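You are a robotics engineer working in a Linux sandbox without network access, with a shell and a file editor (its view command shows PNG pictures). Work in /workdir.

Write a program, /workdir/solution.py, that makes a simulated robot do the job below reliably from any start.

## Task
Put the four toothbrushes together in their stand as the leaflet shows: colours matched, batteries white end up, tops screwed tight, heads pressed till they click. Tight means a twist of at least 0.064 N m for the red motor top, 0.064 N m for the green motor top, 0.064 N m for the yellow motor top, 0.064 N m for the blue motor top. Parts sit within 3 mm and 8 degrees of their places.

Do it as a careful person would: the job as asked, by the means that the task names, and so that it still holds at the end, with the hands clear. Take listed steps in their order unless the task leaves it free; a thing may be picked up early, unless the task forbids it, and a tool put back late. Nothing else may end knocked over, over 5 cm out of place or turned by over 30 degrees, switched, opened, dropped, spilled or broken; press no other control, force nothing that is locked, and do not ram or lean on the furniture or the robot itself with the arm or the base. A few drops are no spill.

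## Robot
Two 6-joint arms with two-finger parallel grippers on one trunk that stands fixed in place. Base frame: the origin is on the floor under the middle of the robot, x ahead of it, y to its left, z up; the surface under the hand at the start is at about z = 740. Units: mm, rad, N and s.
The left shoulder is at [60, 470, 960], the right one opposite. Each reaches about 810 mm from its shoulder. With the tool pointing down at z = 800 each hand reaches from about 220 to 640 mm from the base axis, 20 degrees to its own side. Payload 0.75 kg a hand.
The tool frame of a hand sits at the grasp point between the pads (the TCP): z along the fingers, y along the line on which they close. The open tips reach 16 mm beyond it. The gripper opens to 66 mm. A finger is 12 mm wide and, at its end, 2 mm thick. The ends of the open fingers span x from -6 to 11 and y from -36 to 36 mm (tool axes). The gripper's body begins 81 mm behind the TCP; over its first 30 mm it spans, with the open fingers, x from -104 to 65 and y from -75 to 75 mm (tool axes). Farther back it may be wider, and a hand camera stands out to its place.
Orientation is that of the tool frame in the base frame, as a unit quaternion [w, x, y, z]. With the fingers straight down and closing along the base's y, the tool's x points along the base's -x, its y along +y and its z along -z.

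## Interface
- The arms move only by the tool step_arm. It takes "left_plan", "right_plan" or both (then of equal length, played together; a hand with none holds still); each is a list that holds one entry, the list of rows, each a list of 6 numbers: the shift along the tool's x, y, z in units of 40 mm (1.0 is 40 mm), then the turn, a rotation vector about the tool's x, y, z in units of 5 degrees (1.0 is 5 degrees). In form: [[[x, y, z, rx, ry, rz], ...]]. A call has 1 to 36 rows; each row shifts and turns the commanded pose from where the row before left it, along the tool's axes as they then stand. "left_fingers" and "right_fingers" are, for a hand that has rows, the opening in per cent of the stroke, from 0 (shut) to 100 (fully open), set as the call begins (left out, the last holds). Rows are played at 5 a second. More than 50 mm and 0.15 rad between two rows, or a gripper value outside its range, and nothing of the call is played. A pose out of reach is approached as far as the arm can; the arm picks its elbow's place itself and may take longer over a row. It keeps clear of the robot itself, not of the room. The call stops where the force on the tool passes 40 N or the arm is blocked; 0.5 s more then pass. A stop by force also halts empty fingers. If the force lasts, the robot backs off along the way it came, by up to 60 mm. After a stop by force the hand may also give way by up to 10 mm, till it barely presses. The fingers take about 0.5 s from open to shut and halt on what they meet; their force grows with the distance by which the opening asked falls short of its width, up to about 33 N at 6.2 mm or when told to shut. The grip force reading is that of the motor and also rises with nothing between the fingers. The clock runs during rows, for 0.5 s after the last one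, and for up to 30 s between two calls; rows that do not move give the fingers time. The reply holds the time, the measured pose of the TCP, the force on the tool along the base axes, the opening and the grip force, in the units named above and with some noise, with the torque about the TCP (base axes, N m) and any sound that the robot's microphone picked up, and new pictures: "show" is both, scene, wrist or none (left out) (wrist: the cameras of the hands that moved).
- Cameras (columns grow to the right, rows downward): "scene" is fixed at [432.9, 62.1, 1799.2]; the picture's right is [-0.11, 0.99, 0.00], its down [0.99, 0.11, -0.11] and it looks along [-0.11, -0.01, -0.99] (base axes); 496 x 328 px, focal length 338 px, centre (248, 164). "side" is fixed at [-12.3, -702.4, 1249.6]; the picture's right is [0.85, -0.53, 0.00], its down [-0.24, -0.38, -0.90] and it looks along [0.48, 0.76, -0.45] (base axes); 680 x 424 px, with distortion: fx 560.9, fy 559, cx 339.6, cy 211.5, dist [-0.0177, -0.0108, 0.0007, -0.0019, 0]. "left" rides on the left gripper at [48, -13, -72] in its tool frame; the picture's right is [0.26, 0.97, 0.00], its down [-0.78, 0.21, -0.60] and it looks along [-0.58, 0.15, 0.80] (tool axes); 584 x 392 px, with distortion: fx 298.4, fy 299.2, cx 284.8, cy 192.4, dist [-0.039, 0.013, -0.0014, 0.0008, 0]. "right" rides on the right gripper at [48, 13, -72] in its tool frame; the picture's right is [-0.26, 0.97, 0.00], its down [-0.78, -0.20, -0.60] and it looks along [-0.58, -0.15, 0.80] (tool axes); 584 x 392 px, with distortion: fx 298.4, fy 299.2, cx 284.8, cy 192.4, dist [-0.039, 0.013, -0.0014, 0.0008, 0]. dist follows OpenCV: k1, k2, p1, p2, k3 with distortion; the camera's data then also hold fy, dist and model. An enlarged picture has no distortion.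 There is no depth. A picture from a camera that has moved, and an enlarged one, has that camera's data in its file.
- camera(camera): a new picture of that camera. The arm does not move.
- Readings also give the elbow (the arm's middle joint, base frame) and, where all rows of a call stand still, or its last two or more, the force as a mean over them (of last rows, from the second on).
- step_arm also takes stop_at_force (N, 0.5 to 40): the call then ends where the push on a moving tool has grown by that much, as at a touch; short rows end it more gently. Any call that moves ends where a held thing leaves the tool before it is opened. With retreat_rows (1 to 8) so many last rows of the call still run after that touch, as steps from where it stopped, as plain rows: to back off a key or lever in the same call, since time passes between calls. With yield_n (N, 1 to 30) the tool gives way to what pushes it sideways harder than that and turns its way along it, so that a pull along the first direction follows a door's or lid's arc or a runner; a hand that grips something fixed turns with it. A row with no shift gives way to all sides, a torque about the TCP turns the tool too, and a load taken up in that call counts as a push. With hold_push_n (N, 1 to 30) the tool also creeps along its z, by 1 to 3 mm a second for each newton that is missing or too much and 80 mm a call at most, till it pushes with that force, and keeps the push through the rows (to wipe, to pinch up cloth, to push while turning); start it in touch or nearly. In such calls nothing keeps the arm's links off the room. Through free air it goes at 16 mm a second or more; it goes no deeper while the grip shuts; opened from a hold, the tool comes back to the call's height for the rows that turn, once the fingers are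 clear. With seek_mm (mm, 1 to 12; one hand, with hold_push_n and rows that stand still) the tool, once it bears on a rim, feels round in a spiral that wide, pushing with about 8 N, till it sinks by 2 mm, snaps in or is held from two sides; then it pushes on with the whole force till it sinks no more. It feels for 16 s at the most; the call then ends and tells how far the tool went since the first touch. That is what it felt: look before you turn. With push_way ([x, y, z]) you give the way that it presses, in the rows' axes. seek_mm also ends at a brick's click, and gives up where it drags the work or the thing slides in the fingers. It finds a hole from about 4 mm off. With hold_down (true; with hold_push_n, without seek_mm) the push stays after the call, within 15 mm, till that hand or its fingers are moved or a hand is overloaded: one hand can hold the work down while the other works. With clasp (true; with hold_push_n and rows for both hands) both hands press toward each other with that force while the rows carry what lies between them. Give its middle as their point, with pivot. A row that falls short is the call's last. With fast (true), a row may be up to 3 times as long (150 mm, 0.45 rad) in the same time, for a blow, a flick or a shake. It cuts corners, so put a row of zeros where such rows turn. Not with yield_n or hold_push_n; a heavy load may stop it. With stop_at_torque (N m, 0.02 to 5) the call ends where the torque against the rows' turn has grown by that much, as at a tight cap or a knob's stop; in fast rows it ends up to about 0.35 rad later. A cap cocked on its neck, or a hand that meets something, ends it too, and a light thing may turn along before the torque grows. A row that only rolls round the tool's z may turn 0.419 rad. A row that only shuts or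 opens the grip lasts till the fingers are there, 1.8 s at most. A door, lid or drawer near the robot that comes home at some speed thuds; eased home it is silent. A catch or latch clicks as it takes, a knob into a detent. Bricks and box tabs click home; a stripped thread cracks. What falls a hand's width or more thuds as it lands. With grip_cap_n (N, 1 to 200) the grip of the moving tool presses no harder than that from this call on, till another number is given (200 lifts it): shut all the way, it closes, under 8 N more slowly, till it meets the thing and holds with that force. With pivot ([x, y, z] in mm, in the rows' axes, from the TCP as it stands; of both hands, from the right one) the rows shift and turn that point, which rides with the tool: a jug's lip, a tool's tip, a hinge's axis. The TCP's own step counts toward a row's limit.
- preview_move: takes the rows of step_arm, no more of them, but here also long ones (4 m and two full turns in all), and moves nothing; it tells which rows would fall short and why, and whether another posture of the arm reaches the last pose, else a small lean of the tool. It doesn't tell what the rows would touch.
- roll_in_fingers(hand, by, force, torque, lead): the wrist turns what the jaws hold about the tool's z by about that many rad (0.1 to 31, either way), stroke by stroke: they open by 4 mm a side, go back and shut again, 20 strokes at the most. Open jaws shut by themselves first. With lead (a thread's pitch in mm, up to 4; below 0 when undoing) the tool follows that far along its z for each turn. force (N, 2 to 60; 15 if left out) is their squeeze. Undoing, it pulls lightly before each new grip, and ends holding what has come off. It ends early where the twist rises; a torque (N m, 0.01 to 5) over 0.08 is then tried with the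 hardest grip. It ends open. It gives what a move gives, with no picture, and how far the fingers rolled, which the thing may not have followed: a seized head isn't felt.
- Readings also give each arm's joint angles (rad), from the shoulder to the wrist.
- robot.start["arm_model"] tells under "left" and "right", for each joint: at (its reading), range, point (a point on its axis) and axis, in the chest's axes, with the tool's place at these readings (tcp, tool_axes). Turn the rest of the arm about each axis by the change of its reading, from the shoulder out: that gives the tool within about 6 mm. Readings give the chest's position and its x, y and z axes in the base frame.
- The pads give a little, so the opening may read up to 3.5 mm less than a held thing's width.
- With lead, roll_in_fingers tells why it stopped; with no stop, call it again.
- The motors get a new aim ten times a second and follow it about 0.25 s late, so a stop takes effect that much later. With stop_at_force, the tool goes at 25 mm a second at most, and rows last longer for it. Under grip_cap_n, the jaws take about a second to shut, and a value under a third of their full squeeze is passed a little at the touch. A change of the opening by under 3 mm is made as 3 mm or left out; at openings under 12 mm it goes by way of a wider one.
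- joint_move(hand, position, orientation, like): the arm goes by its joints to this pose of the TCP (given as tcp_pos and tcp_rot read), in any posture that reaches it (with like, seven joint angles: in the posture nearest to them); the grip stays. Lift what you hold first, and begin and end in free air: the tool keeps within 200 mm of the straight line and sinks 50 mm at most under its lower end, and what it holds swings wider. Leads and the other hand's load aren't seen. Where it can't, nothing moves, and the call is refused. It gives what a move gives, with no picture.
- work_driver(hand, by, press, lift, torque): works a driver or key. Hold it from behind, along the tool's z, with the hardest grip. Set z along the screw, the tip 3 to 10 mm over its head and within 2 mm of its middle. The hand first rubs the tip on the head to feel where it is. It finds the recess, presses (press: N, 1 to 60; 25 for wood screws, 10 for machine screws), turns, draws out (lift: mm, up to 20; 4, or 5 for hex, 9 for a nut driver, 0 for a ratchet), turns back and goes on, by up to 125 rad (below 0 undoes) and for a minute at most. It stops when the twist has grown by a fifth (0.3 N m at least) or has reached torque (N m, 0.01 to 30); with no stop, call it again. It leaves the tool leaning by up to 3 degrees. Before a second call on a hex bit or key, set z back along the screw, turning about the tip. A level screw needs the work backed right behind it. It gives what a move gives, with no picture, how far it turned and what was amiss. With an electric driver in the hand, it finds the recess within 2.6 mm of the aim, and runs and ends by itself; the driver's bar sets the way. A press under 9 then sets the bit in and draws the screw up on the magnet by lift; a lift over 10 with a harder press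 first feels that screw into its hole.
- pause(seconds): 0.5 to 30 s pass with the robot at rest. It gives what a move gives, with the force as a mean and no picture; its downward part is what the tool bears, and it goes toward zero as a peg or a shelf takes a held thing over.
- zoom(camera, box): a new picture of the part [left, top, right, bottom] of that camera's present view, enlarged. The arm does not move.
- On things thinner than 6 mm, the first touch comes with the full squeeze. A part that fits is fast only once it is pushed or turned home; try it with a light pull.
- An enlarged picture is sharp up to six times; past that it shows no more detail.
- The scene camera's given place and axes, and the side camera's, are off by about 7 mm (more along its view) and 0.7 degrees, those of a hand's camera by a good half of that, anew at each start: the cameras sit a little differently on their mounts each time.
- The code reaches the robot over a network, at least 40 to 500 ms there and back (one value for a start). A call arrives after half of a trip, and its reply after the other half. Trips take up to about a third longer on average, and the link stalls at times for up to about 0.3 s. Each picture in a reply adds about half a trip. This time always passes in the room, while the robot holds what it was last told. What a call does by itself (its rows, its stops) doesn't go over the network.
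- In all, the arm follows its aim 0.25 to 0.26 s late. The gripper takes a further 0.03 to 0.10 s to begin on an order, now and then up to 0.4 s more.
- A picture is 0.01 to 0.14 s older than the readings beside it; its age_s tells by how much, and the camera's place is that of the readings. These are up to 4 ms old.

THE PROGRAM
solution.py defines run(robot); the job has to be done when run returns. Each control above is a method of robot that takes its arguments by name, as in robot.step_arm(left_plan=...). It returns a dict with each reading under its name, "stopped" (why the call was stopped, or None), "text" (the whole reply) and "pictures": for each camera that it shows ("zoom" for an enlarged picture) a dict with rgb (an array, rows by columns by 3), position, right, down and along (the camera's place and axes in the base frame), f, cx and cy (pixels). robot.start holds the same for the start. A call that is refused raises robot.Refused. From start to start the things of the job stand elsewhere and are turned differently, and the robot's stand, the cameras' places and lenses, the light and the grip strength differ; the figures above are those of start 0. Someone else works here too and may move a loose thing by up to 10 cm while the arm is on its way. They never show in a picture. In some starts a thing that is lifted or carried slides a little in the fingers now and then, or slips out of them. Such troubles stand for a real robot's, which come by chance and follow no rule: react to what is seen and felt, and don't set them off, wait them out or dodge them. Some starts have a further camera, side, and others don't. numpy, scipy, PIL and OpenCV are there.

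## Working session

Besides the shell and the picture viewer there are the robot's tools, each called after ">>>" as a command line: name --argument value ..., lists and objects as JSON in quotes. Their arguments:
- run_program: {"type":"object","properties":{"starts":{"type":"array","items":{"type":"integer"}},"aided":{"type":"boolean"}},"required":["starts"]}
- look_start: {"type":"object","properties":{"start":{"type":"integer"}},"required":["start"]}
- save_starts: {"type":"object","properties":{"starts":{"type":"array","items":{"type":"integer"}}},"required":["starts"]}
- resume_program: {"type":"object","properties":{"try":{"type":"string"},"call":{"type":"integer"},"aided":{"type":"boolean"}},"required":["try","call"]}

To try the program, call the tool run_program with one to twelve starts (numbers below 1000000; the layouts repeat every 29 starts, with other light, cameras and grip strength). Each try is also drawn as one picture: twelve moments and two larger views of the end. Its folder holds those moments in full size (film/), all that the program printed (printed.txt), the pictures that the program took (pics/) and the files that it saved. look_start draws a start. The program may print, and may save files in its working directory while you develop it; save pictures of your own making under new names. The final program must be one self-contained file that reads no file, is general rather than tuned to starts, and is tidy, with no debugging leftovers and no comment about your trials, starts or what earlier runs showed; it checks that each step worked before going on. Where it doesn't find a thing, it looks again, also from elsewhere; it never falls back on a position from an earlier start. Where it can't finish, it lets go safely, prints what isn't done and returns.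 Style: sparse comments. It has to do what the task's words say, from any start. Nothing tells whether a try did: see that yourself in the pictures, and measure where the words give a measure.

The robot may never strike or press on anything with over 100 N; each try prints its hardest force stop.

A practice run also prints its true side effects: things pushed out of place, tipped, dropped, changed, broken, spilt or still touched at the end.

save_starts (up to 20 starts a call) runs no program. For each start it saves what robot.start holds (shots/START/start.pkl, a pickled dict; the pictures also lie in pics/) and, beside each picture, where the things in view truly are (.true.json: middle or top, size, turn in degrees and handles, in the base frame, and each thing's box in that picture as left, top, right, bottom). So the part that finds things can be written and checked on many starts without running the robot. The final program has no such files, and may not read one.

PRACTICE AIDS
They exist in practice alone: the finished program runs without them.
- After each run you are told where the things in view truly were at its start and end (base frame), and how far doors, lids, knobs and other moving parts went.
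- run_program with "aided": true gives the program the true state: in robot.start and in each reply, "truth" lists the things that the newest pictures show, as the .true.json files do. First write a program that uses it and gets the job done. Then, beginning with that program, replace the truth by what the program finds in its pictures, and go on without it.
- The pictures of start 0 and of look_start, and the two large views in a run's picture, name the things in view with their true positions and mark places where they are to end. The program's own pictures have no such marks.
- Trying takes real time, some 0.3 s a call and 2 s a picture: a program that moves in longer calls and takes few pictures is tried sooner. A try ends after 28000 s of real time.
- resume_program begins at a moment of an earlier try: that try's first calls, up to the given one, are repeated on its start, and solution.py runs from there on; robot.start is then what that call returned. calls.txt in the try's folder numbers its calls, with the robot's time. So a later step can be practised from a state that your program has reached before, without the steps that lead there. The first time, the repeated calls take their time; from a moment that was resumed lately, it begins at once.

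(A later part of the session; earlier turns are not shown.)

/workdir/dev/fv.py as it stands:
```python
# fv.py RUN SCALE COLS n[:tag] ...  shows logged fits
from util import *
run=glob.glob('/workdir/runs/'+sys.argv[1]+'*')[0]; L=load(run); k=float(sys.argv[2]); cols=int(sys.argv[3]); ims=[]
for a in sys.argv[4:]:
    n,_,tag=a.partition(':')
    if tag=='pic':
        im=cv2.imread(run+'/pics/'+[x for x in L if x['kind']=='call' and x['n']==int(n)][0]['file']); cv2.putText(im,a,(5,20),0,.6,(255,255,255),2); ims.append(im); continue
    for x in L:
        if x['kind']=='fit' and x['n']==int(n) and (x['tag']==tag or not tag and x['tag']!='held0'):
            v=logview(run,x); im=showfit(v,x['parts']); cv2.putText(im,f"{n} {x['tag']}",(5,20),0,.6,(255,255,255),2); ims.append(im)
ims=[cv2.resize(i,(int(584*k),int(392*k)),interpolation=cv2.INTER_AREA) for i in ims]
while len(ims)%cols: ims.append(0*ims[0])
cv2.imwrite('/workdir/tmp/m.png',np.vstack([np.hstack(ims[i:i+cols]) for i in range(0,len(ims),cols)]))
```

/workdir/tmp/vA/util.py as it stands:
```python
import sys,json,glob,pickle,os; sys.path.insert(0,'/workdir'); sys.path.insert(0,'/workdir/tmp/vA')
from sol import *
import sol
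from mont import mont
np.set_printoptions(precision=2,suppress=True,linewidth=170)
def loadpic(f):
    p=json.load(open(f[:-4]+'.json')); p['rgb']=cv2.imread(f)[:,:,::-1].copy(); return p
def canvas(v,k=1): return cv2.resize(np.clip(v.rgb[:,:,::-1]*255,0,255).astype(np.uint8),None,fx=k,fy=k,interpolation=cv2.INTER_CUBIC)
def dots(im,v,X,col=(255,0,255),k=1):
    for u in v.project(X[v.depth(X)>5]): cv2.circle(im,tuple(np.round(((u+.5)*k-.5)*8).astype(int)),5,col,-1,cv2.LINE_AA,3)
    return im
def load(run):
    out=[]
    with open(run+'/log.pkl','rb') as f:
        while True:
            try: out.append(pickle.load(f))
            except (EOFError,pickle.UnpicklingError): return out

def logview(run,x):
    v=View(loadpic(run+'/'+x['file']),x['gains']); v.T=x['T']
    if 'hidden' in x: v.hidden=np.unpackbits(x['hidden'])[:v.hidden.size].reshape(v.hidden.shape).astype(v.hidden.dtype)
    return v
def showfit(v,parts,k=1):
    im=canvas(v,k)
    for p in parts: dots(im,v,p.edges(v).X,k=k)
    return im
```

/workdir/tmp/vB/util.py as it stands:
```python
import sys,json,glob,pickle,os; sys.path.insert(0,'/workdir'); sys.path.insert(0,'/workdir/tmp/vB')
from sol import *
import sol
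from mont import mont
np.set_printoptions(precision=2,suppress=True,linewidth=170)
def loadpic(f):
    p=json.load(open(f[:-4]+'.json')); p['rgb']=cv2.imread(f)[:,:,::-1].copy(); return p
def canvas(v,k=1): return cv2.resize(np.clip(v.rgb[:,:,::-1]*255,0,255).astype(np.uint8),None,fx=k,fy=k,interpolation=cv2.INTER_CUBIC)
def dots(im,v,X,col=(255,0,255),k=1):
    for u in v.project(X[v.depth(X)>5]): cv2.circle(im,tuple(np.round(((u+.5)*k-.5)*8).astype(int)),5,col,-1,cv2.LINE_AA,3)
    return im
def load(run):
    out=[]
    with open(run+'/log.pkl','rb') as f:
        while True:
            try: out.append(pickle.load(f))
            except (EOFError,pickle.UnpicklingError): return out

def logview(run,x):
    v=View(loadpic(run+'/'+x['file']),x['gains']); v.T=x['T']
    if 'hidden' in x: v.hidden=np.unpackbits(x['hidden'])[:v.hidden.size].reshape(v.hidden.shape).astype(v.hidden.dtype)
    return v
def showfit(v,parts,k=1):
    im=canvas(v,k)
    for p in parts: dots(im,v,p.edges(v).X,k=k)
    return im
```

View /workdir/tmp/m.png

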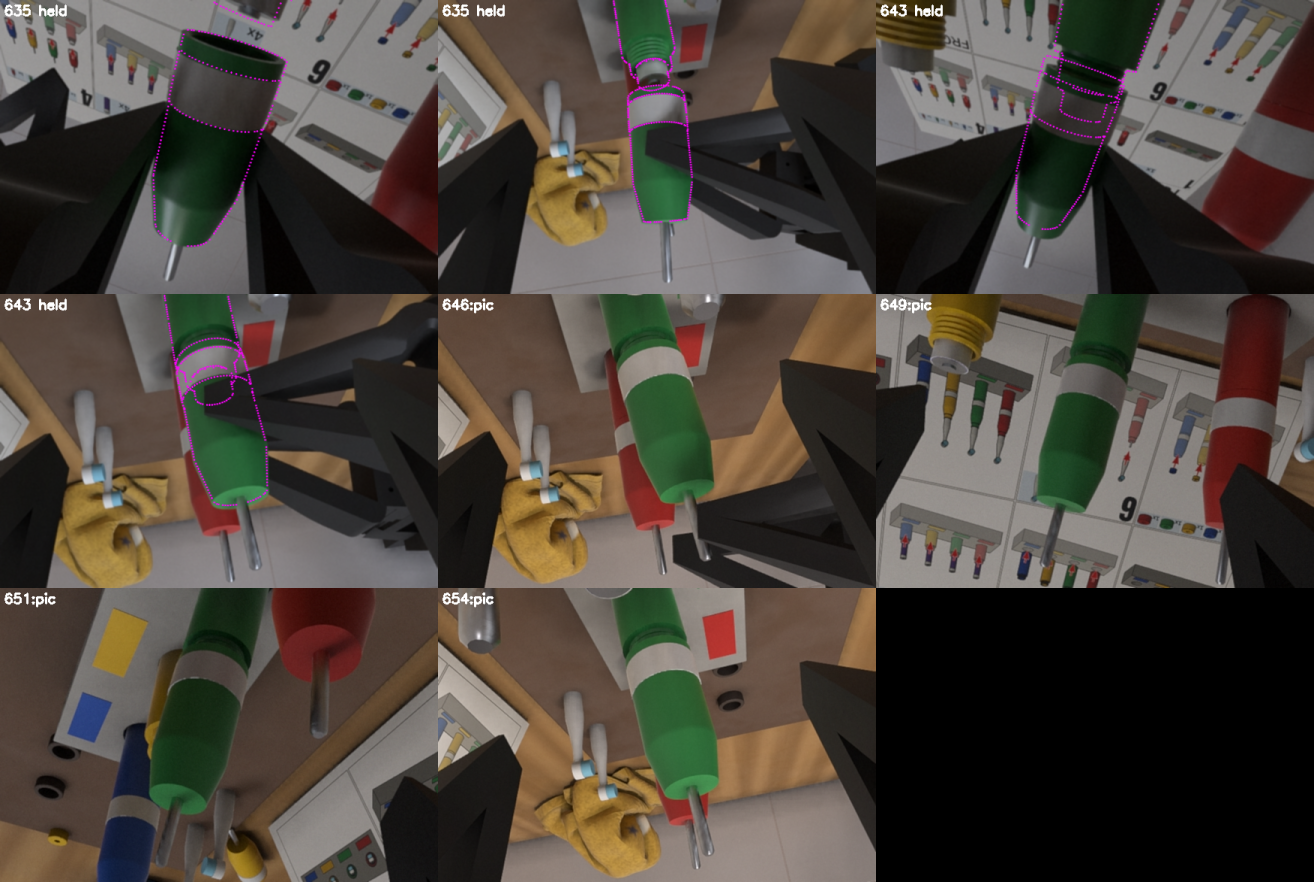

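```bash
cd /workdir/dev && export OMP_NUM_THREADS=1 OPENBLAS_NUM_THREADS=1 && python3 fv.py 035_start131 0.75 3 234:held 244:inspect 244:pic 246:pic 2>&1 | tail -3; grep -h "inspect battery" ../runs/035*/log.txt | cut -c1-150; grep -h "align" ../runs/035_start131/log.txt | cut -c1-100 | awk 'NR>14' | head -30
```

```text
[357 923s]  inspect battery True [-0.1 -0.1  0.6] [-0.2  0.3  2.5] [0.79, 0.82, 0.19, 0.26] TRUE [433.0, -85.0, 821.0] t0 y137.0
[381 970s]  inspect battery True [ 0.2 -0.  -0.1] [-0.   0.2  1.3] [0.62, 0.47, 0.0, 0.02] TRUE [434.0, 101.0, 821.0] t0 y172.0
[404 1014s]  inspect battery True [-0.3 -0.1  0.4] [-0.1 -0.1 -7.5] [0.83, 0.83, 0.21, 0.26] TRUE [433.0, 39.0, 821.0] t0 y162.0
[440 1099s]  inspect battery True [-0.1 -0.   0.8] [-0.   0.2  0.4] [0.73, 0.73, 0.15, 0.09] TRUE [433.0, -23.0, 821.0] t0 y-75.0
[172 429s]  inspect battery True [-0.1 -0.1  0.8] [-0.1 -0.  -5.9] [0.82, 0.82, 0.2, 0.29] TRUE [433.0, -34.0, 821.0] t0 y-12.0
[196 480s]  inspect battery True [-0.1 -0.1  0.8] [-0.1 -0.2 -6.7] [0.84, 0.84, 0.29, 0.34] TRUE [433.0, 151.0, 821.0] t0 y150.0
[223 536s]  inspect battery True [-0.1 -0.  -0. ] [ 0.  -0.1 -5.4] [0.84, 0.84, 0.18, 0.22] TRUE [433.0, 89.0, 821.0] t0 y-112.0
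[249 589s]  inspect battery True [ 0.1 -0.   1.3] [-0.1 -0.   3.2] [0.79, 0.79, 0.22, 0.38] TRUE [433.0, 27.0, 821.0] t0 y-149.0
[157 423s]  inspect battery True [ 0.1 -0.  -0.8] [-0.1 -0.1 -2.9] [0.82, 0.56, 0.25, 0.2] TRUE [434.0, -84.0, 821.0] t0 y-175.0
[178 468s]  inspect battery True [-0.  -0.1  0.6] [-0.2 -0.  -1.7] [0.84, 0.83, 0.17, 0.25] TRUE [433.0, 101.0, 821.0] t0 y34.0
[203 527s]  inspect battery True [ 0.2 -0.1 -0.2] [-0.1  0.2  9.7] [0.83, 0.29, 0.23, 0.17] TRUE [433.0, 39.0, 821.0] t0 y-97.0
[234 606s]  inspect battery True [0.  0.  0.2] [0.1 0.1 1.1] [0.76, 0.26, 0.14, 0.25] TRUE [433.0, -24.0, 821.0] t0 y50.0
[169 471s]  inspect battery True [ 0.2 -0.1  0.3] [-0.2 -0.1  3.9] [0.79, 0.79, 0.25, 0.36] TRUE [483.0, -84.0, 821.0] t0 y-55.0
[194 532s]  inspect battery True [-0.3 -0.   0.9] [-0.1 -0.3 -6. ] [0.83, 0.83, 0.19, 0.3] TRUE [483.0, 101.0, 821.0] t0 y-81.0
[216 588s]  inspect battery True [-0.1 -0.1 -0.6] [ -0.1  -0.3 -15.2] [0.83, 0.28, 0.25, 0.22] TRUE [483.0, 38.0, 821.0] t0 y24.0
[244 656s]  inspect battery True [-0.6  0.   3.3] [-0.1 -0.2  8.2] [0.24, 0.52, 0.32, 0.22] TRUE [482.0, -23.0, 821.0] t0 y97.0
[182 404s]  inspect battery True [ 0.2 -0.1 -0.7] [-0.2  0.2  8.2] [0.75, 0.12, 0.3, 0.37] TRUE [483.0, -86.0, 821.0] t0 y-127.0
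[205 452s]  inspect battery True [-0.1 -0.   0.7] [-0.2 -0.2 -0.4] [0.83, 0.83, 0.25, 0.29] TRUE [483.0, 101.0, 821.0] t0 y-170.0
[229 498s]  inspect battery True [-0.2  0.   0. ] [  0.   -0.3 -12.9] [0.74, 0.25, 0.19, 0.12] TRUE [482.0, 39.0, 821.0] t0 y-37.0
[253 550s]  inspect battery True [-0.3 -0.   0. ] [-0.  -0.2 13. ] [0.81, 0.8, 0.17, 0.29] TRUE [482.0, -23.0, 821.0] t0 y-5.0
[168 461s]  inspect battery True [ 0.6  0.1 -0.1] [-0.   0.1  0.3] [0.82, 0.39, 0.19, 0.26] TRUE [484.0, -85.0, 821.0] t0 y127.0
[192 528s]  inspect battery True [-0.2  0.1  0.5] [ 0.1 -0.1 11. ] [0.74, 0.76, 0.17, 0.33] TRUE [483.0, 102.0, 821.0] t0 y-48.0
[215 584s]  inspect battery True [-0.2 -0.  -0. ] [ -0.   -0.1 -14.6] [0.84, 0.83, 0.3, 0.3] TRUE [483.0, 39.0, 821.0] t0 y27.0
[240 646s]  inspect battery True [0.  0.  0.2] [-0.   0.  -2.5] [0.84, 0.84, 0.24, 0.31] TRUE [484.0, -22.0, 821.0] t0 y-164.0
[187 501s]  inspect battery True [-0.1 -0.1 -0.5] [-0.2  0.   0.8] [0.79, 0.28, 0.25, 0.15] TRUE [483.0, -85.0, 821.0] t0 y-19.0
[209 550s]  inspect battery True [-0.2 -0.   0.5] [-0.1 -0.2  3.4] [0.83, 0.82, 0.29, 0.3] TRUE [483.0, 102.0, 821.0] t0 y-42.0
[232 601s]  inspect battery True [-0.1 -0.  -0.1] [-0.  -0.1 -2.6] [0.82, 0.35, 0.22, 0.16] TRUE [483.0, 39.0, 821.0] t0 y95.0
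[256 654s]  inspect battery True [-0.   0.1  0. ] [0.1 0.  1.2] [0.83, 0.38, 0.14, 0.36] TRUE [482.0, -23.0, 821.0] t0 y8.0
[164 405s]  inspect battery True [-0.1 -0.1  0.2] [-0.1  0.  -4.5] [0.78, 0.75, 0.19, 0.25] TRUE [433.0, -35.0, 821.0] t0 y25.0
[190 467s]  inspect battery True [-0.   0.  -0.2] [ 0.  -0.1  2.1] [0.82, 0.17, 0.27, 0.23] TRUE [433.0, 151.0, 821.0] t0 y30.0
[218 523s]  inspect battery True [-0.1 -0.   0.3] [-0.1 -0.  -4.7] [0.81, 0.27, 0.24, 0.14] TRUE [434.0, 88.0, 821.0] t0 y-120.0
[242 571s]  inspect battery True [0.3 0.  0.8] [-0.  -0.  -1.3] [0.81, 0.81, 0.13, 0.31] TRUE [434.0, 27.0, 821.0] t0 y-38.0
[185 454s]  inspect battery True [ 0.4 -0.   0.3] [-0.1  0.1 24.2] [0.75, 0.07, 0.21, 0.24] TRUE [483.0, -85.0, 821.0] t0 y135.0
[207 504s]  inspect battery True [-0.3  0.  -0.4] [-0.1 -0.3  7.3] [0.5, 0.33, 0.02, 0.0] TRUE [482.0, 102.0, 821.0] t0 y33.0
[228 551s]  inspect battery True [ 0.2 -0.1 -0.3] [-0.1  0.   7.8] [0.83, 0.31, 0.23, 0.26] TRUE [484.0, 39.0, 821.0] t0 y-168.0
[255 610s]  inspect battery True [0.3 0.1 0.2] [ -0.3   0.4 -13.6] [0.68, 0.21, 0.12, 0.1] TRUE [484.0, -22.0, 821.0] t0 y-146.0
[164 391s]  inspect battery True [ 0.2 -0.  -0.4] [-0.2  0.2 -6.8] [0.79, 0.76, 0.17, 0.28] TRUE [484.0, -85.0, 821.0] t0 y-98.0
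[185 433s]  inspect battery True [-0.1 -0.1 -2.8] [0.1 0.1 0.2] [0.57, 0.16, 0.0, 0.0] TRUE [483.0, 101.0, 821.0] t0 y45.0
[207 477s]  inspect battery True [-0.3 -0.   0. ] [ -0.   -0.1 -19.7] [0.83, 0.83, 0.21, 0.21] TRUE [483.0, 39.0, 821.0] t0 y70.0
[228 523s]  inspect battery True [-0.3  0.1 -0.3] [ 0.1 -0.2 15.4] [0.83, 0.25, 0.2, 0.23] TRUE [483.0, -24.0, 821.0] t0 y-83.0
[170 412s]  inspect battery True [ 0.5  0.1 -0.1] [ 0.  -0.   2.5] [0.82, 0.18, 0.25, 0.36] TRUE [484.0, -86.0, 821.0] t0 y134.0
[196 464s]  inspect battery True [-0.  -0.   0.2] [-0.1 -0.1 -1.7] [0.83, 0.83, 0.25, 0.34] TRUE [483.0, 101.0, 821.0] t0 y93.0
[217 512s]  inspect battery True [-0.1 -0.  -0.4] [ 0.   0.  -5.1] [0.78, 0.26, 0.22, 0.23] TRUE [483.0, 38.0, 821.0] t0 y-6.0
[238 554s]  inspect battery True [-0.1 -0.   0. ] [-0.1 -0.3  7.1] [0.76, 0.21, 0.15, 0.12] TRUE [483.0, -24.0, 821.0] t0 y15.0
[165 436s]  inspect battery True [-0.1  0.   0.9] [ 0.   0.1 -2.9] [0.67, 0.75, 0.15, 0.21] TRUE [483.0, -85.0, 821.0] t0 y59.0
[190 498s]  inspect battery True [ 0.2 -0.  -0.8] [-0.   0.1 -4.4] [0.6, 0.41, 0.09, 0.04] TRUE [484.0, 101.0, 821.0] t0 y67.0
[212 553s]  inspect battery True [-0.2 -0.   0.3] [-0.  -0.3 -3.8] [0.74, 0.22, 0.25, 0.23] TRUE [483.0, 39.0, 821.0] t0 y-35.0
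[235 606s]  inspect battery True [-0.2 -0.1  0.1] [ -0.   -0.1 -11.1] [0.63, 0.75, 0.12, 0.35] TRUE [483.0, -23.0, 821.0] t0 y-148.0
[216 588s]   align right [ 0.  -0.3 -0.3] [0.89]
[230 631s]    align left [-0.4  0.2 -0.8] [0.73]
[230 631s]    align right [-0.5 -0.1 -0.3] [0.91]
[234 636s]    align left [ 0.8 -0.4  1.5] [0.85]
[234 636s]    align right [-0.4  1.4  0.9] [0.85]
[244 656s]   align left [ 0.7 -2.1  2.3] [0.78]
```

View /workdir/tmp/m.png

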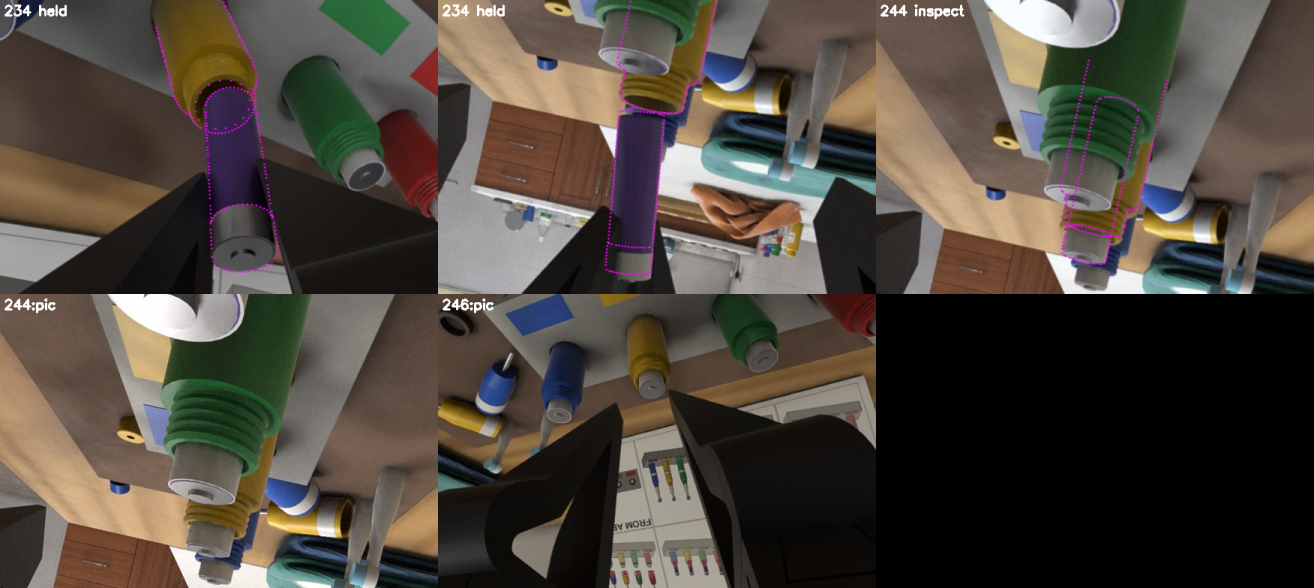

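```bash
cd /workdir/dev && export OMP_NUM_THREADS=1 OPENBLAS_NUM_THREADS=1 && cat ../src/55_plans.py; ../lv 035_start139 690 900 "view \|settle" | cut -c1-200 | tail -30; ls ../runs/035_start139/*.pkl | tr '\n' ' '
```

```text
# ---------------------------------------------------------------- planning

AMPLE = 25.0
TILTS, SPINS = np.arange(-170, 181, 10) * DEG, np.arange(0, 360, 10) * DEG
# grips: height on the part's axis, how far the finger tips reach past it, spare opening, cost
GRIPS = {'handle': [(58, 10, 10, 0), (58, 6, 10, 0.5), (46, 9, 10, 0.6), (56, 3, 6, 2), (26, 5, 7, 2)],
         'battery': [(36, 6, 10, 0), (35, 3.5, 10, 0.4), (34, 2, 6, 1.5), (20, 3, 7, 2)],
         'top': [(30, 10, 10, 0), (30, 6, 10, 0.5), (37, 7, 8, 1), (30, 3, 6, 2), (11, 4, 6, 2.5)],
         'ring': [(4.4, 5, 10, 0), (4.4, 2.8, 10, 0), (5.2, 1.8, 10, 0.3), (6.2, 0.8, 10, 0.8), (6.2, 1, 5, 2)],
         'head': [(17, 7, 10, 0), (16, 3.5, 10, 0.6), (17, 5, 6, 1.5)]}
# a part is drawn across its entry with a lean, so that its low edge catches: the lean, and from where to where
LEAN = {'handle': 7 * DEG, 'battery': 10 * DEG, 'top': -7 * DEG, 'ring': 0, 'head': 0}
DRAW = {'handle': (-1.8, 1.5), 'battery': (-1.8, 5), 'top': (-3, 7), 'ring': (0, 0), 'head': (0, 0)}
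# straight moves at a grasp: back along the fingers, and up
PICKING = [(0, 0), (15, 0), (35, 0), (65, 0), (0, 20), (0, 45)]
PLACING = [(0, 0), (0, 20), (0, 45), (0, 70)]


def tool_axes(heading, tilt):
    return rot_z(heading) @ rot_y(-tilt) @ DOWN


def grasp(height, depth, heading, tilt):
    """The tool's pose in the axes of a part."""
    R = tool_axes(heading, tilt)
    return pose(R, np.multiply.outer(height, UP) + (np.asarray(depth)[..., None] - 16) * R[..., 2])


def backed(T, back, up=0):
    return shifted(T, up * UP - back * T[..., :3, 2])


def grasps(kind):
    """All grasps of a part by grip, tilt and spin, their openings and what they cost in themselves."""
    height, depth, spare, cost = np.array(GRIPS[kind]).T[..., None, None]
    G = grasp(height, depth, SPINS, TILTS[:, None])
    cost = cost + np.zeros(G.shape[:3])
    if kind == 'head':
        on_bristles = (np.abs(np.sin(SPINS)) > 0.52) & (np.abs(TILTS)[:, None] < 55 * DEG)
        cost += np.where(on_bristles, np.inf, 2 * np.sin(SPINS) ** 2)
    return G, WIDTH[kind] + spare.ravel(), cost


class World:
    """Everything that stands on the table."""

    def __init__(self, stand):
        self.stand, self.parts, self.leaflet, self.cloths = stand, [], None, None
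        self.brushes = {c: Brush(c, stand.hole(c, FLOOR)) for c in stand.colours}

    def things(self, *without):
        return [t for t in self.parts + list(self.brushes.values()) if t.solids and t not in without]

    def perched(self, part):
        return any(norm((part.middle - brush.foot)[:2]) < 15 for brush in self.brushes.values())

    def fixtures(self, X):
        """The distance from the wall at the table's left end and from the robot's platform and bases."""
        x, y, z = np.moveaxis(X, -1, 0)
        return np.min([590 - apply(inv(self.stand.T), X)[..., 1], np.maximum(x - 200, z - 845),
                       np.maximum(np.hypot(x - 60, np.abs(y) - 470) - 105, z - 1000)], 0)

    def room(self, T, balls, skip=(), other=None, ground=True):
        """The room that balls leave as they ride with each of the poses T. other are more balls."""
        X, r = apply(T, balls[:, :3]), balls[:, 3]
        room = np.full(X.shape[:-1], AMPLE)
        if ground and len(X):
            room = np.min([room, (self.stand.distance(X) - r) * np.where(r < 4.5, 8, 1), self.fixtures(X) - r], 0)
        if self.leaflet and len(X):
            soft = self.cloths.distance(X) - r
            room = np.min([room, self.leaflet.distance(X) - r + 2, 4 + np.maximum(soft, soft / 6)], 0)
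        low, high = X.min((0, 1), initial=np.inf), X.max((0, 1), initial=-np.inf)
        for thing in self.things(*skip):
            middle, reach = thing.middle, thing.length / 2 + 8 + AMPLE
            if norm(middle - np.clip(middle, low, high)) < reach + r.max():
                near = norm(X - middle) < reach + r
                steady = 2 * (abs(thing.axis[2]) < 0.5)
                room[near] = np.minimum(room[near], thing.distance(X[near]) - (near * r)[near] + steady)
        for ball in () if other is None else other:
            if norm(ball[:3] - np.clip(ball[:3], low, high)) < AMPLE + ball[3] + r.max():
                room = np.minimum(room, norm(X - ball[:3]) - r - ball[3] - 3)
        return room.min(-1)

    def cost(self, arm, T, opening, moves, skip=(), other=None, margin=0):
        """How awkward tool poses are for an arm, with the straight moves that start at them."""
        shape, T = T.shape[:-2], T.reshape(-1, 4, 4)
        cost, balls = np.full(len(T), np.inf), hand_balls(opening, arm.sign)
        q, slack = arm.solve_all(T)
        good = np.flatnonzero((slack > 0.03) & (T[:, 2, 2] < 0.4))
        room, least = np.full(len(T), AMPLE), np.full(len(T), 0.5)
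        for move in moves:
            moved = backed(T[good], *move)
            there, spare = arm.solve_all(moved)
            room[good] = np.minimum(room[good], self.room(moved, balls, skip, other) - margin)
            least[good] = np.minimum(least[good], spare)
            good = good[(spare > 0.01) & (np.abs(there - q[good]).max(-1) < 1) & (room[good] > -1.5)]
        tight = 8 / np.maximum(room[good], 1.5) + 4 * np.maximum(1.5 - room[good], 0)
        cramped = 0.08 / np.minimum(slack[good], 0.5) + 0.04 / least[good] + 100 * np.maximum(0.08 - slack[good], 0)
        cost[good] = (tight + cramped + 0.15 * np.abs(q[good, 3]) + 0.05 * np.abs(q[good, 5])
                      + 0.4 / (q[good, 2] - 0.19) ** 2 + 1 + T[good, 2, 2])
        return cost.reshape(shape)


# an arm takes a part with one grasp; at the goal, the same grasp may have another spin
Move = namedtuple('Move', 'cost arm take give opening goal final')
# an arm turns a top clockwise through these tool poses, given in the axes of the brush
Stroke = namedtuple('Stroke', 'cost arm poses sweep')


class Planner:
    """Plans how a part gets to a goal, if need be by way of a place where the grip is changed."""

    def __init__(self, world, arms, part, avoid=()):
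        self.world, self.arms, self.part = world, arms, part
        self.G, self.openings, self.own = grasps(part.kind)
        for G in avoid:
            self.own = self.own + 3 * (norm(self.G[..., :3, 2] - G[:3, 2]) < 0.3)

    def costs(self, arm, T, moves):
        return np.array([self.world.cost(arm, T @ G, opening, moves, [self.part])
                         for G, opening in zip(self.G, self.openings)])

    def taking(self, arm):
        """Of grasps that are equally good, the one nearest to the present posture is better."""
        way = np.abs(arm.solve_all(self.part.T @ self.G)[0] - arm.q).max(-1)
        return self.costs(arm, self.part.T, PICKING) + np.minimum(way, 0.6)

    def seating(self, arm, goal):
        """Grasps are better from above, and where the camera sees the part's foot."""
        camera = self.G @ arm.camera
        foot = apply(inv(camera), np.zeros(3))
        return (self.costs(arm, goal, PLACING) + (TILTS[:, None] / 1.1) ** 2
                + ramp(-foot[..., 1] / np.maximum(foot[..., 2], 1), 0.4, 0.6)
                + 1.5 * ramp(unit(camera[..., :3, 3])[..., 2], 0.96, 0.99))

    def pair(self, arm, taking, giving, goal):
        if self.part.kind == 'head':
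            total = taking + giving + self.own
            take = give = np.unravel_index(total.argmin(), total.shape)
        else:
            total = (taking + self.own).min(-1) + giving.min(-1)
            grip = np.unravel_index(total.argmin(), total.shape)
            take, give = (*grip, (taking + self.own)[grip].argmin()), (*grip, giving[grip].argmin())
        return Move(total.min(), arm, self.G[take], self.G[give], self.openings[take[0]], goal, True)

    def rest_poses(self):
        """Poses on free spots of the mat and the table where the part could be set down."""
        stand, part = self.world.stand, self.part
        spots = grid((290, 520), (-400, 400), 10)
        spots[:, 2] = stand.ground(spots)
        disc = around(0 * UP, 60, 10)
        disc = disc[norm(disc) < part.length / 2 + 15]
        spots = spots[(np.ptp(stand.ground(spots[:, None] + disc), axis=1) == 0) & (spots[:, 2] < DECK)]
        free = np.min([stand.distance(spots + 70 * UP), self.world.cloths.distance(spots)]
                      + [thing.distance(spots + 10 * UP) for thing in self.world.things(part)], 0)
        score = (np.minimum(free, 90) + 8 * np.minimum(stand.distance(spots[:, None] + disc + 9 * UP).min(1), 9)
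                 - 0.05 * norm(spots - part.middle) - 0.2 * np.abs(spots[:, 0] - 380) + 2 * (spots[:, 2] - TABLE))
        yaws = rot_z(np.arange(0, 360, 45) * DEG)
        turns = [np.eye(3), *yaws @ rot_y(np.pi / 2)]
        if part.kind == 'head':
            turns = [*yaws, *yaws @ part.T[:3, :3]][:16 if part.axis[2] < 0.9 else 8]
        hull = Part(part.kind, part.colour, np.eye(4)).hull() - part.length / 2 * UP
        for _ in range(4):
            spot = spots[score.argmax()]
            score[norm(spots - spot) < 130] -= 1000
            for R in turns:
                yield pose(R, spot - (hull @ R[2]).min() * UP - part.length / 2 * R[:, 2])

    def plan(self, goal):
        takings = {arm: self.taking(arm) for arm in self.arms}
        seatings = {arm: self.seating(arm, goal) for arm in self.arms}
        best = min((self.pair(arm, takings[arm], seatings[arm], goal) for arm in self.arms), key=by_cost)
        least = min((cost + self.own).min() for cost in takings.values()) + 7
        for count, T in enumerate(self.rest_poses()):
            if best.cost < least + count / 3:
                break
            there = {arm: self.costs(arm, T, PICKING) for arm in self.arms}
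            first = min((self.pair(arm, takings[arm], there[arm], T) for arm in self.arms), key=by_cost)
            then = min(self.pair(arm, there[arm], seatings[arm], goal).cost for arm in self.arms)
            raising = min((there[arm] + self.own)[:, np.abs(TILTS) < 1.1].min() for arm in self.arms)
            first = first._replace(cost=first.cost + min(then, 30 + raising, 50) + 0.5 * (T[2, 2] < 0.5), final=False)
            best = min(best, first, key=by_cost)
        if best.cost == np.inf:
            raise Trouble(f'there is no way to take the {self.part}')
        return best


def by_cost(option):
    return option.cost


def plan_draw(world, arm, goal, other=None):
    """The way along which a held part is best drawn into its entry, and its lean for that.
    The shoulder should not have to rise while it pushes."""
    ways, best = circle(0, 1, count=12)[0], (np.inf, EX, 0 * EX)
    upright = arm.solve_all(goal @ inv(arm.hold))[0]
    for way, share in product(ways, (1, 0.6)):
        lean = share * LEAN[arm.held.kind] * np.cross(UP, way)
        start, end = (twisted(goal, np.r_[d * way, lean], goal[:3, 3]) @ inv(arm.hold) for d in (-2, 4))
        shoulder = [arm.solve_all(start)[0][1], arm.solve_all(end)[0][1], upright[1]]
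        cost = (world.cost(arm, end, arm.reading('gripper_width'), PLACING[:2], [arm.held], other)
                + np.maximum(-np.diff(shoulder), 0) @ [300, 100] - 5 * share)
        best = min(best, (cost, way, lean), key=lambda option: option[0])
    return best[1:]


def plan_stroke(world, arm, brush, other=None):
    """The best turn that an arm can give the top of a brush: long if it works alone, else short."""
    grips = [(33, 9, tilt, 0) for tilt in range(-30, 91, 6)] + [(37, 4, tilt, 0.5) for tilt in range(48, 67, 2)]
    height, depth, tilt, own = np.array(grips).T[..., None]
    G = grasp(SEAT['top'] + height, depth, np.arange(0, -360, -5) * DEG, tilt * DEG)
    T = pose(p=brush.foot) @ G
    costs = own + world.cost(arm, T, WIDTH['top'] + 10, [(0, 0), (25, 0), (60, 0)], [brush], other)
    best = Stroke(np.inf, arm, None, 0)
    for poses, cost, q in zip(G, costs, arm.solve_all(T)[0]):
        cost = np.where(np.abs(q - np.roll(q, 1, 0)).max(1) < 0.45, cost, np.inf)
        for count in (4, 6, 10, 13, 19, 25, 31, 37, 46, 56, 61)[:None if other is None else 3]:
            spans = (np.arange(len(cost))[:, None] + np.arange(count)) % len(cost)
            total = cost[spans].max(1) + (140 if other is None else 25) / (count - 1)
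            if total.min() < best.cost:
                best = Stroke(total.min(), arm, poses[spans[total.argmin()]], (count - 1) * 5 * DEG)
    return best


def plan_hold(world, arms, brush):
    """The arm and the grasp with which to hold a handle, and the stroke of the other arm."""
    headings, tilts = np.arange(0, 360, 5) * DEG, np.arange(60, 91, 5) * DEG
    G = grasp(np.array([46, 52, 58])[:, None, None], 6, headings, tilts[:, None]).reshape(-1, 4, 4)
    T, best = pose(p=brush.foot) @ G, (np.inf,)
    for holder, turner in (arms, arms[::-1]):
        costs = world.cost(holder, T, WIDTH['handle'] + 8, [(0, 0), (25, 0), (55, 0)], [brush])
        for _ in range(8):
            k = costs.argmin()
            if costs[k] + 2 < best[0]:
                stroke = plan_stroke(world, turner, brush, placed(T[k], hand_balls(WIDTH['handle'], holder.sign)))
                if costs[k] + stroke.cost < best[0]:
                    best = (costs[k] + stroke.cost, holder, G[k], stroke)
            costs[norm(G[:, :3, 2] - G[k, :3, 2]) < 0.15] += 3
    if len(best) == 1:
        raise Trouble(f'the two hands do not fit round the {brush}')
    return best[1:]
[863 2035s]  !! mount there is no way to take the yellow ring
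[863 2035s] PRINT Trying again: there is no way to take the yellow ring.
[863 2035s] let_go
[864 2046s] === MOUNT ring yellow brush
[864 2046s]   !! plan there is no way to take the yellow ring
[864 2046s]  !! mount there is no way to take the yellow ring
[864 2046s] PRINT Trying again: there is no way to take the yellow ring.
[864 2046s] let_go
[865 2058s] === MOUNT ring yellow brush
[865 2058s]   !! plan there is no way to take the yellow ring
[865 2058s]  !! mount there is no way to take the yellow ring
[865 2058s] PRINT Trying again: there is no way to take the yellow ring.
[865 2058s] let_go
[866 2068s] === MOUNT ring yellow brush
[866 2068s]   !! plan there is no way to take the yellow ring
[866 2068s]  !! mount there is no way to take the yellow ring
[866 2068s] PRINT Trying again: there is no way to take the yellow ring.
[866 2068s] let_go
[867 2079s] === MOUNT ring yellow brush
[867 2079s]   !! plan there is no way to take the yellow ring
[867 2079s]  !! mount there is no way to take the yellow ring
[867 2079s] PRINT Giving up: there is no way to take the yellow ring.
[867 2079s] let_go
[868 2090s] PRINT Stopped: a step failed every time.
[868 2090s] PRINT Not done on the blue brush: head.
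[868 2090s] PRINT Not done on the yellow brush: ring, head.
[868 2090s] PRINT Not done on the green brush: head.
[868 2090s] PRINT Not done on the red brush: head.
[868 2090s] Traceback (most recent call last):
[868 2090s] END wall 5170.63 cpu 169.60
../runs/035_start139/log.pkl ../runs/035_start139/state_118.pkl ../runs/035_start139/state_142.pkl ../runs/035_start139/state_165.pkl ../runs/035_start139/state_190.pkl ../runs/035_start139/state_212.pkl ../runs/035_start139/state_235.pkl ../runs/035_start139/state_309.pkl ../runs/035_start139/state_338.pkl ../runs/035_start139/state_364.pkl ../runs/035_start139/state_407.pkl ../runs/035_start139/state_43.pkl ../runs/035_start139/state_438.pkl ../runs/035_start139/state_464.pkl ../runs/035_start139/state_493.pkl ../runs/035_start139/state_567.pkl ../runs/035_start139/state_608.pkl ../runs/035_start139/state_641.pkl ../runs/035_start139/state_69.pkl ../runs/035_start139/state_754.pkl ../runs/035_start139/state_790.pkl ../runs/035_start139/state_813.pkl ../runs/035_start139/state_837.pkl ../runs/035_start139/state_860.pkl ../runs/035_start139/state_863.pkl ../runs/035_start139/state_864.pkl ../runs/035_start139/state_865.pkl ../runs/035_start139/state_866.pkl ../runs/035_start139/state_867.pkl ../runs/035_start139/state_93.pkl 
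```

```bash
cd /workdir/dev && export OMP_NUM_THREADS=1 OPENBLAS_NUM_THREADS=1 && ../lv 035_start139 836 863 "view \|settle" | cut -c1-200 | tail -16; grep "found" ../runs/035_start139/log.txt | cut -c1-900; cat util.py; cat ../tmp/lp.py | head -30; cat ../src/38_hand.py
```

```text
[860 2013s]  inspect green ring True [-0.1  0.1 -0.7] [ 1.1 -0.7 -0.3] [0.52, 0.21, 0.03, 0.11] TRUE [486.0, 42.0, 889.0] t0 y113.0
[860 2013s] plan yellow ring left cost 10.54 take 30 give 30 open 26.80 tip s 5.51 
[860 2013s] === MOUNT ring yellow brush
[860 2013s]  plan yellow ring left cost 10.54 take 30 give 30 open 26.80 tip s 5.51 
[862 2024s]   refind yellow ring False [749.6 489.4 744.4]
[862 2024s]   refind yellow ring True [759.8 380.4 746.9]
[862 2024s]  measure yellow ring False moved [  10.2 -108.9    2.5] tilt 80 nudge [0. 0. 0.] [0.0, 0.0, 0.0, 0.0, 0.0, 0.68, 0.48, 0.35] TRUE [334.0, -312.0, 744.0] t180 y-44.0
[862 2024s]   !! plan there is no way to take the yellow ring
[862 2024s]  !! mount there is no way to take the yellow ring
[862 2024s] PRINT Trying again: there is no way to take the yellow ring.
[862 2024s] let_go
[863 2035s] === MOUNT ring yellow brush
[863 2035s]   !! plan there is no way to take the yellow ring
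[863 2035s]  !! mount there is no way to take the yellow ring
[863 2035s] PRINT Trying again: there is no way to take the yellow ring.
[863 2035s] let_go
[43 129s] found 20 of 20 blue top[ 512 -175  790]t0 yellow top[ 572 -295  790]t0 green top[513 175 790]t0 red top[555 340 753]t91 blue handle[ 635 -274  780]t0 yellow handle[ 512 -234  790]t0 green handle[631 324 780]t0 red handle[514 235 790]t0 battery[ 502 -293  775]t0 battery[447 338 765]t0 battery[375 318 775]t0 battery[380  86 775]t0 head[574 235 785]t0 head[ 572 -235  785]t0 head[ 573 -175  785]t0 head[575 173 785]t0 blue ring[ 468 -290  754]t0 yellow ring[750 489 744]t0 green ring[421 273 754]t0 red ring[368 -20 754]t0
import sys,json,glob,pickle,os; sys.path.insert(0,'/workdir'); sys.path.insert(0,'/workdir/dev')
from sol import *
import sol
from mont import mont
np.set_printoptions(precision=2,suppress=True,linewidth=170)
def loadpic(f):
    p=json.load(open(f[:-4]+'.json')); p['rgb']=cv2.imread(f)[:,:,::-1].copy(); return p
def canvas(v,k=1): return cv2.resize(np.clip(v.rgb[:,:,::-1]*255,0,255).astype(np.uint8),None,fx=k,fy=k,interpolation=cv2.INTER_CUBIC)
def dots(im,v,X,col=(255,0,255),k=1):
    for u in v.project(X[v.depth(X)>5]): cv2.circle(im,tuple(np.round(((u+.5)*k-.5)*8).astype(int)),5,col,-1,cv2.LINE_AA,3)
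    return im
def load(run):
    out=[]
    with open(run+'/log.pkl','rb') as f:
        while True:
            try: out.append(pickle.load(f))
            except (EOFError,pickle.UnpicklingError): return out

def logview(run,x):
    v=View(loadpic(run+'/'+x['file']),x['gains']); v.T=x['T']
    if 'hidden' in x: v.hidden=np.unpackbits(x['hidden'])[:v.hidden.size].reshape(v.hidden.shape).astype(v.hidden.dtype)
    return v
def showfit(v,parts,k=1):
    im=canvas(v,k)
    for p in parts: dots(im,v,p.edges(v).X,k=k)
    return im
def renew_part(p):
    if p.kind=='brush':
        kinds,slack=p.kinds,p.slack; p.kinds,p.solids,p.length=[],[],0
        for k in kinds: p.add(k)
        p.slack=slack
        if os.environ.get('NOSHAFT') and 'top' in kinds: p.solids[2].colours[-1]=''
    else: p.solids=SHAPES[p.kind]
    return p
def renew(job):
    for p in job.world.parts+list(job.world.brushes.values()): renew_part(p)
    job.__dict__.setdefault('gone',[]); return job
import sys; sys.path.insert(0,'/workdir/dev')
from sv import *
gd=lambda G: round(np.arctan2(-G[2,0],-G[2,2])/DEG)
for S,k in((122,2),):
    run=f'/workdir/runs/033_start{S}'
    for j,(n,job,hands,fixed,w,calls) in enumerate(surveys(run)):
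        if j==k: break
    job.world.brushes=w.brushes; renew(job); job.world.parts=[]; job.loose=[('head','cyan')]*sum('head' not in b.kinds for b in w.brushes.values())
    job.identify(hands+fixed); b=[b for b in w.brushes.values() if 'head' not in b.kinds][0]
    for p in job.world.parts:
        if p.axis[2]<.9:
            t=time.time(); o=[]
            for _ in range(3):
                try: m=Planner(job.world,job.arms,p).plan(job.on(b,RELEASE['head']))
                except Trouble as e: o.append(str(e)); break
                o.append(f"{m.arm.side} {m.cost:.1f} tilt{gd(m.take)} {'final' if m.final else m.goal[:3,3].round()}")
                if m.final: break
                p.T=m.goal
            print(S,k,o,round(time.time()-t,1))


# ---------------------------------------------------------------- the hand's shape

# rows of z, half width, thickness, and how far the inner face stands back
FINGER = np.array([(16.5, 6.2, 2.2, 0), (-32, 22, 21, 8), (-48, 28, 24, 9), (-74, 23, 24, 12)])


def finger_corners(opening, side):
    return np.array([[1 + way * x, side * (opening / 2 + y), z] for z, half, thick, back in FINGER
                     for x, y in ((half - 0.85 * back, back), (half - 0.3 * back, thick)) for way in (-1, 1)])


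def finger_balls():
    balls, z = [], 15.3
    while z > -70:
        half, thick = (np.interp(-z, -FINGER[:, 0], FINGER[:, k]) for k in (1, 2))
        r = 0.55 * thick
        balls += [(1 + x, 0.57 * thick, z, r) for x in np.linspace(-1, 1, 3) * (half - 0.85 * r)]
        z -= 1.2 * r + 1.5
    return np.array(balls)


FINGER_BALLS = finger_balls()
BODY_BALLS = np.array([(x, y, -85, 17) for x in (-13, 13) for y in np.linspace(-61, 61, 9)]
                      + [(x, y, z, 19) for x, z in ((-93, -109), (-71, -120)) for y in (-9, 9)]
                      + [(-40, 0, -120, 16)] + [(0, 0, z, 31) for z in range(-110, -201, -18)])


def hand_balls(opening, sign):
    """The hand as balls in the tool's axes: rows of x, y, z and radius."""
    finger = FINGER_BALLS + [0, opening / 2, 0, 0]
    camera = [(52, 14 * sign, -82, 13), (34, 12 * sign, -88, 8)]
    return np.vstack([finger, finger * [1, -1, 1, 1], camera, BODY_BALLS])
```

```bash
cd /workdir/dev && export OMP_NUM_THREADS=1 OPENBLAS_NUM_THREADS=1 && cat sv.py svt.py; cat ../src/20_vision.py | sed -n 1,110p
```

```text
import sys,time; sys.path.insert(0,'/workdir/dev')
from util import *
import re
class FL:
    def call(self,c,**k):
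        p=self.q.pop(0); return dict(pictures={'zoom':p,'scene':p,'side':p})
def surveys(run):
    """yield (n, job before, hand views, fixed views, world after, calls)"""
    L=load(run); txt=open(run+'/log.txt').read(); calls={x['n']:x for x in L if x['kind']=='call'}
    begins=[int(n) for n in re.findall(r'\[(\d+) \d+s\] +survey',txt)]
    snaps=sorted(int(f.split('_')[-1][:-4]) for f in glob.glob(run+'/state_*.pkl'))
    ends=[x for x in L if x['kind']=='world']
    for e in ends:
        b=max(n for n in begins if n<e['n'])
        s=max([s for s in snaps if s<=b] or [snaps[0]])
        job=Job.__new__(Job); job.__dict__.update(pickle.load(open(f'{run}/state_{s}.pkl','rb')))
        fl=FL(); job.link=job.eyes.link=fl
        for a in job.arms: a.link=fl; a.held=None
        hands=[]
        for y in L:
            if y['kind']=='view' and b<y['n']<=e['n']:
                fl.readings=calls[y['n']]['r']; a=job.arms[y['side']=='right']; a.fix=y['fix']; a.nudge=np.zeros(3)
                job.eyes.gains[a.side]=y['gains']; v=job.eyes.plain_view(a,loadpic(run+'/'+y['file'])); v.T=y['T']; v.doubt=(.5 if y['located'] else 4)*np.eye(3); v.file=y['file']; hands.append(v)
        fl.q=[loadpic(run+'/pics/'+calls[n]['file']) for n in range(b+1,e['n']+1) if calls[n]['name'] in('camera','zoom')]
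        try: fixed=job.scene_views()
        except IndexError: fixed=[]
        yield e['n'],job,hands,fixed,e['world'],calls
def crop(v,X,size=110,pad=1.5):
    uv=v.project(X); c=(uv.min(0)+uv.max(0))/2; h=max(np.ptp(uv,axis=0).max()*pad/2,12)
    M=np.array([[size/2/h,0,size/2-c[0]*size/2/h],[0,size/2/h,size/2-c[1]*size/2/h]])
    return cv2.warpAffine(canvas(v),M,(size,size),flags=cv2.INTER_CUBIC)
import sys; sys.path.insert(0,'/workdir/dev')
from sv import *
KN={'brush handle':'handle','motor top':'top','name ring':'ring','battery':'battery','brush head':'head'}
import inspect as I
src=I.getsource(sol.search).replace("    return best[0]","    if best[0]: best[0].q=best[1]\n    return best[0]"); exec(src,sol.__dict__)
for a in sys.argv[1:]:
    S,*ks=a.split(':'); run=glob.glob(f'/workdir/runs/03*_start{S}')[-1]
    for k,(n,job,hands,fixed,w,calls) in enumerate(surveys(run)):
        if ks and str(k) not in ks: continue
        t0=time.time(); job.world.brushes=w.brushes; renew(job); job.world.parts=[]
        job.loose=[x for x in LOOSE if x[1] not in w.brushes or x[0] not in w.brushes[x[1]].kinds]
        for kind,c in(('battery','purple'),('head','cyan')):
            for b in w.brushes.values():
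                if kind in b.kinds: job.loose.remove((kind,c))
        job.identify(hands+fixed); st=w.stand; out=[]
        truth=[t for m in range(n-21,n+1) if m in calls for t in calls[m]['r'].get('truth') or []]
        for p in job.world.parts:
            c=[t for t in truth if KN.get(t['name'].split(' ',1)[1])==p.kind and (p.kind in('battery','head') or t['name'].startswith(p.colour))]
            t=min(c,key=lambda t:norm(t['centre']-p.middle)) if c else None; tl=angle(p.axis,UP)/DEG; L=apply(inv(st.T),p.middle)
            onpin=p.kind=='head' and abs(L[0]-88)<3 and abs(abs(abs(L[1])-205)-30)<3 and tl<3
            good=onpin or t and norm(t['centre']-p.middle)<26 and (abs(tl-t['tilt'])<15 or p.kind=='ring' and abs(180-tl-t['tilt'])<25)
            if os.environ.get('ALL') or (t or p.kind!='top') and not good or p.q<.3: out.append(f"{'' if good else '?'}{p}{L[:2].round().astype(int)}t{tl:.0f}q{p.q:.2f}"+(f"(T{t['tilt']})" if t and not good and norm(t['centre']-p.middle)<30 else ''))
        cl=job.world.cloths; X=cl.CORNER+cl.CELL*np.argwhere(cl.field[:-1,:-1,0]==0).__array__()@np.eye(2,3)
        print(S,k,n,f'{len(job.world.parts)}/{len(job.loose)}',f'{time.time()-t0:.0f}s','cloth',[(X[:,1]*s>0).sum() for s in(1,-1)],*out,flush=True)


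# ---------------------------------------------------------------- pictures

# hue, half width of the hue band, least saturation
HUES = {'red': (1, 12, 0.5), 'green': (132, 28, 0.36), 'blue': (222, 17, 0.42),
        'yellow': (48, 9, 0.52), 'purple': (270, 26, 0.3), 'cyan': (196, 22, 0.2),
        'towel': (44, 8, 0.6), 'shirt': (182, 28, 0.2)}
TINTS = {'red': (1, -0.8, -0.2), 'green': (-0.8, 1, -0.2), 'blue': (-0.7, -0.3, 1),
         'yellow': (0, 1, -1), 'purple': (0, -1, 1), 'cyan': (-1.5, 0.5, 1),
         'light': (0, 0.2, 0.8), 'dark': (-0.4, -0.4, -0.2)}


def shade(rgb, name):
    """A measure that is higher on things of this colour than on their usual backgrounds."""
    if name == 'vivid':
        return 1 - rgb.min(-1) / (rgb.max(-1) + 0.03)
    return np.log(np.maximum(rgb, 0) + 0.04) @ np.float32(TINTS[name])


def contrast(inner, outer, name):
    """How well the colours on the two sides of an edge suit a thing of this colour. Pale things may be
    lighter or darker than what lies behind them."""
    if name not in ('white', 'cyan'):
        return ramp(shade(inner, name) - shade(outer, name), 0.04, 0.25)
    tone = np.log(np.maximum(inner, 0) + 0.04) - np.log(np.maximum(outer, 0) + 0.04)
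    differs = np.maximum(ramp(np.ptp(tone, axis=-1), 0.04, 0.2), 0.7 * ramp(np.abs(tone.mean(-1)), 0.05, 0.25))
    chroma = np.ptp(inner, axis=-1) / (inner.max(-1) + 0.04)
    suits = ramp(chroma, 0.25, 0.15) if name == 'white' else ramp(shade(inner, 'cyan'), 0.05, 0.25)
    return differs * suits * ramp(inner.max(-1), -0.05, 0.18)


class View:
    """An undistorted picture, the pose of its camera and maps of the colours in it."""

    def __init__(self, picture, gains):
        rgb = picture['rgb']
        self.f = picture['f']
        self.centre = np.array([picture['cx'], picture['cy']]) - 0.5
        self.size = np.array(rgb.shape[1::-1])
        if 'dist' in picture:
            ideal = np.array([[self.f, 0, self.centre[0]], [0, self.f, self.centre[1]], [0, 0, 1]])
            real = ideal.copy()
            real[1, 1] = picture['fy']
            grid = cv2.initUndistortRectifyMap(real, np.array(picture['dist'], float), None, ideal,
                                               rgb.shape[1::-1], cv2.CV_32FC1)
            rgb = cv2.remap(rgb, *grid, cv2.INTER_CUBIC, borderMode=cv2.BORDER_REPLICATE)
        self.rgb = cv2.GaussianBlur(rgb.astype(np.float32), (0, 0), 0.7) * np.float32(gains / 255)
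        self.T = self.given = camera_pose(picture)
        self.gains, self.doubt = gains, 2.25 * np.eye(3)
        self.hidden = np.zeros(rgb.shape[:2], np.uint8)
        self.maps, self.slip, self.share = {}, np.zeros(3), 0

    @property
    def eye(self):
        return self.T[:3, 3]

    def balance(self, grey):
        self.gains = self.gains * grey.mean() / grey
        self.rgb, self.maps = self.rgb * np.float32(grey.mean() / grey), {}

    def map(self, name):
        if name not in self.maps:
            hue, sat, val = cv2.split(cv2.cvtColor(self.rgb, cv2.COLOR_RGB2HSV))
            if name in ('light', 'white'):
                m = ramp(sat, 0.24, 0.14) * ramp(val, 0.18, 0.28)
            else:
                middle, width, least = HUES[name]
                off = np.abs((hue - middle + 180) % 360 - 180)
                m = (ramp(off, width + 2.5, width - 2.5) * ramp(sat, least - 0.07, least + 0.07)
                     * ramp(val, 0.11, 0.16))
            self.maps[name] = m.astype(np.float32)
        return self.maps[name]

    def depth(self, X):
        return (X - self.eye) @ self.T[:3, 2]

    def project(self, X):
        v = (X - self.eye) @ self.T[:3, :3]
        return np.clip(v[..., :2] / np.maximum(v[..., 2:], 1) * self.f + self.centre, -9999, 9999)

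    def cast(self, uv, z):
        """The points at height z that these pixels show."""
        ray = np.insert((np.asarray(uv) - self.centre) / self.f, 2, 1, -1) @ self.T[:3, :3].T
        return self.eye + ray * (z - self.eye[2]) / np.minimum(ray[..., 2:], -1e-3)

    def frames(self, uv, margin):
        return ((uv > margin) & (uv < self.size - 1 - margin)).all(-1)

    def shows(self, uv, margin=3):
        return self.frames(uv, margin) & (self.at(self.hidden, uv) == 0)

    def at(self, image, uv):
        x, y = np.moveaxis(np.clip(uv + 0.5, 0, self.size - 1).astype(int), -1, 0)
        return image[y, x]

    def paint(self, mask, X, grow=0):
        """Fill the convex outline of the points X in a mask."""
        X = X[self.depth(X) > 4]
        if len(X) > 2:
            hull = cv2.convexHull(np.round(self.project(X) * 8).astype(np.int32))
            cv2.fillConvexPoly(mask, hull, 1, shift=3)
            if grow:
                cv2.polylines(mask, [hull], True, 1, int(2 * grow + 1), shift=3)


def camera_pose(picture):
    U, _, V = np.linalg.svd(np.array([picture['right'], picture['down'], picture['along']]).T)
    return pose(U @ V, picture['position'])
```

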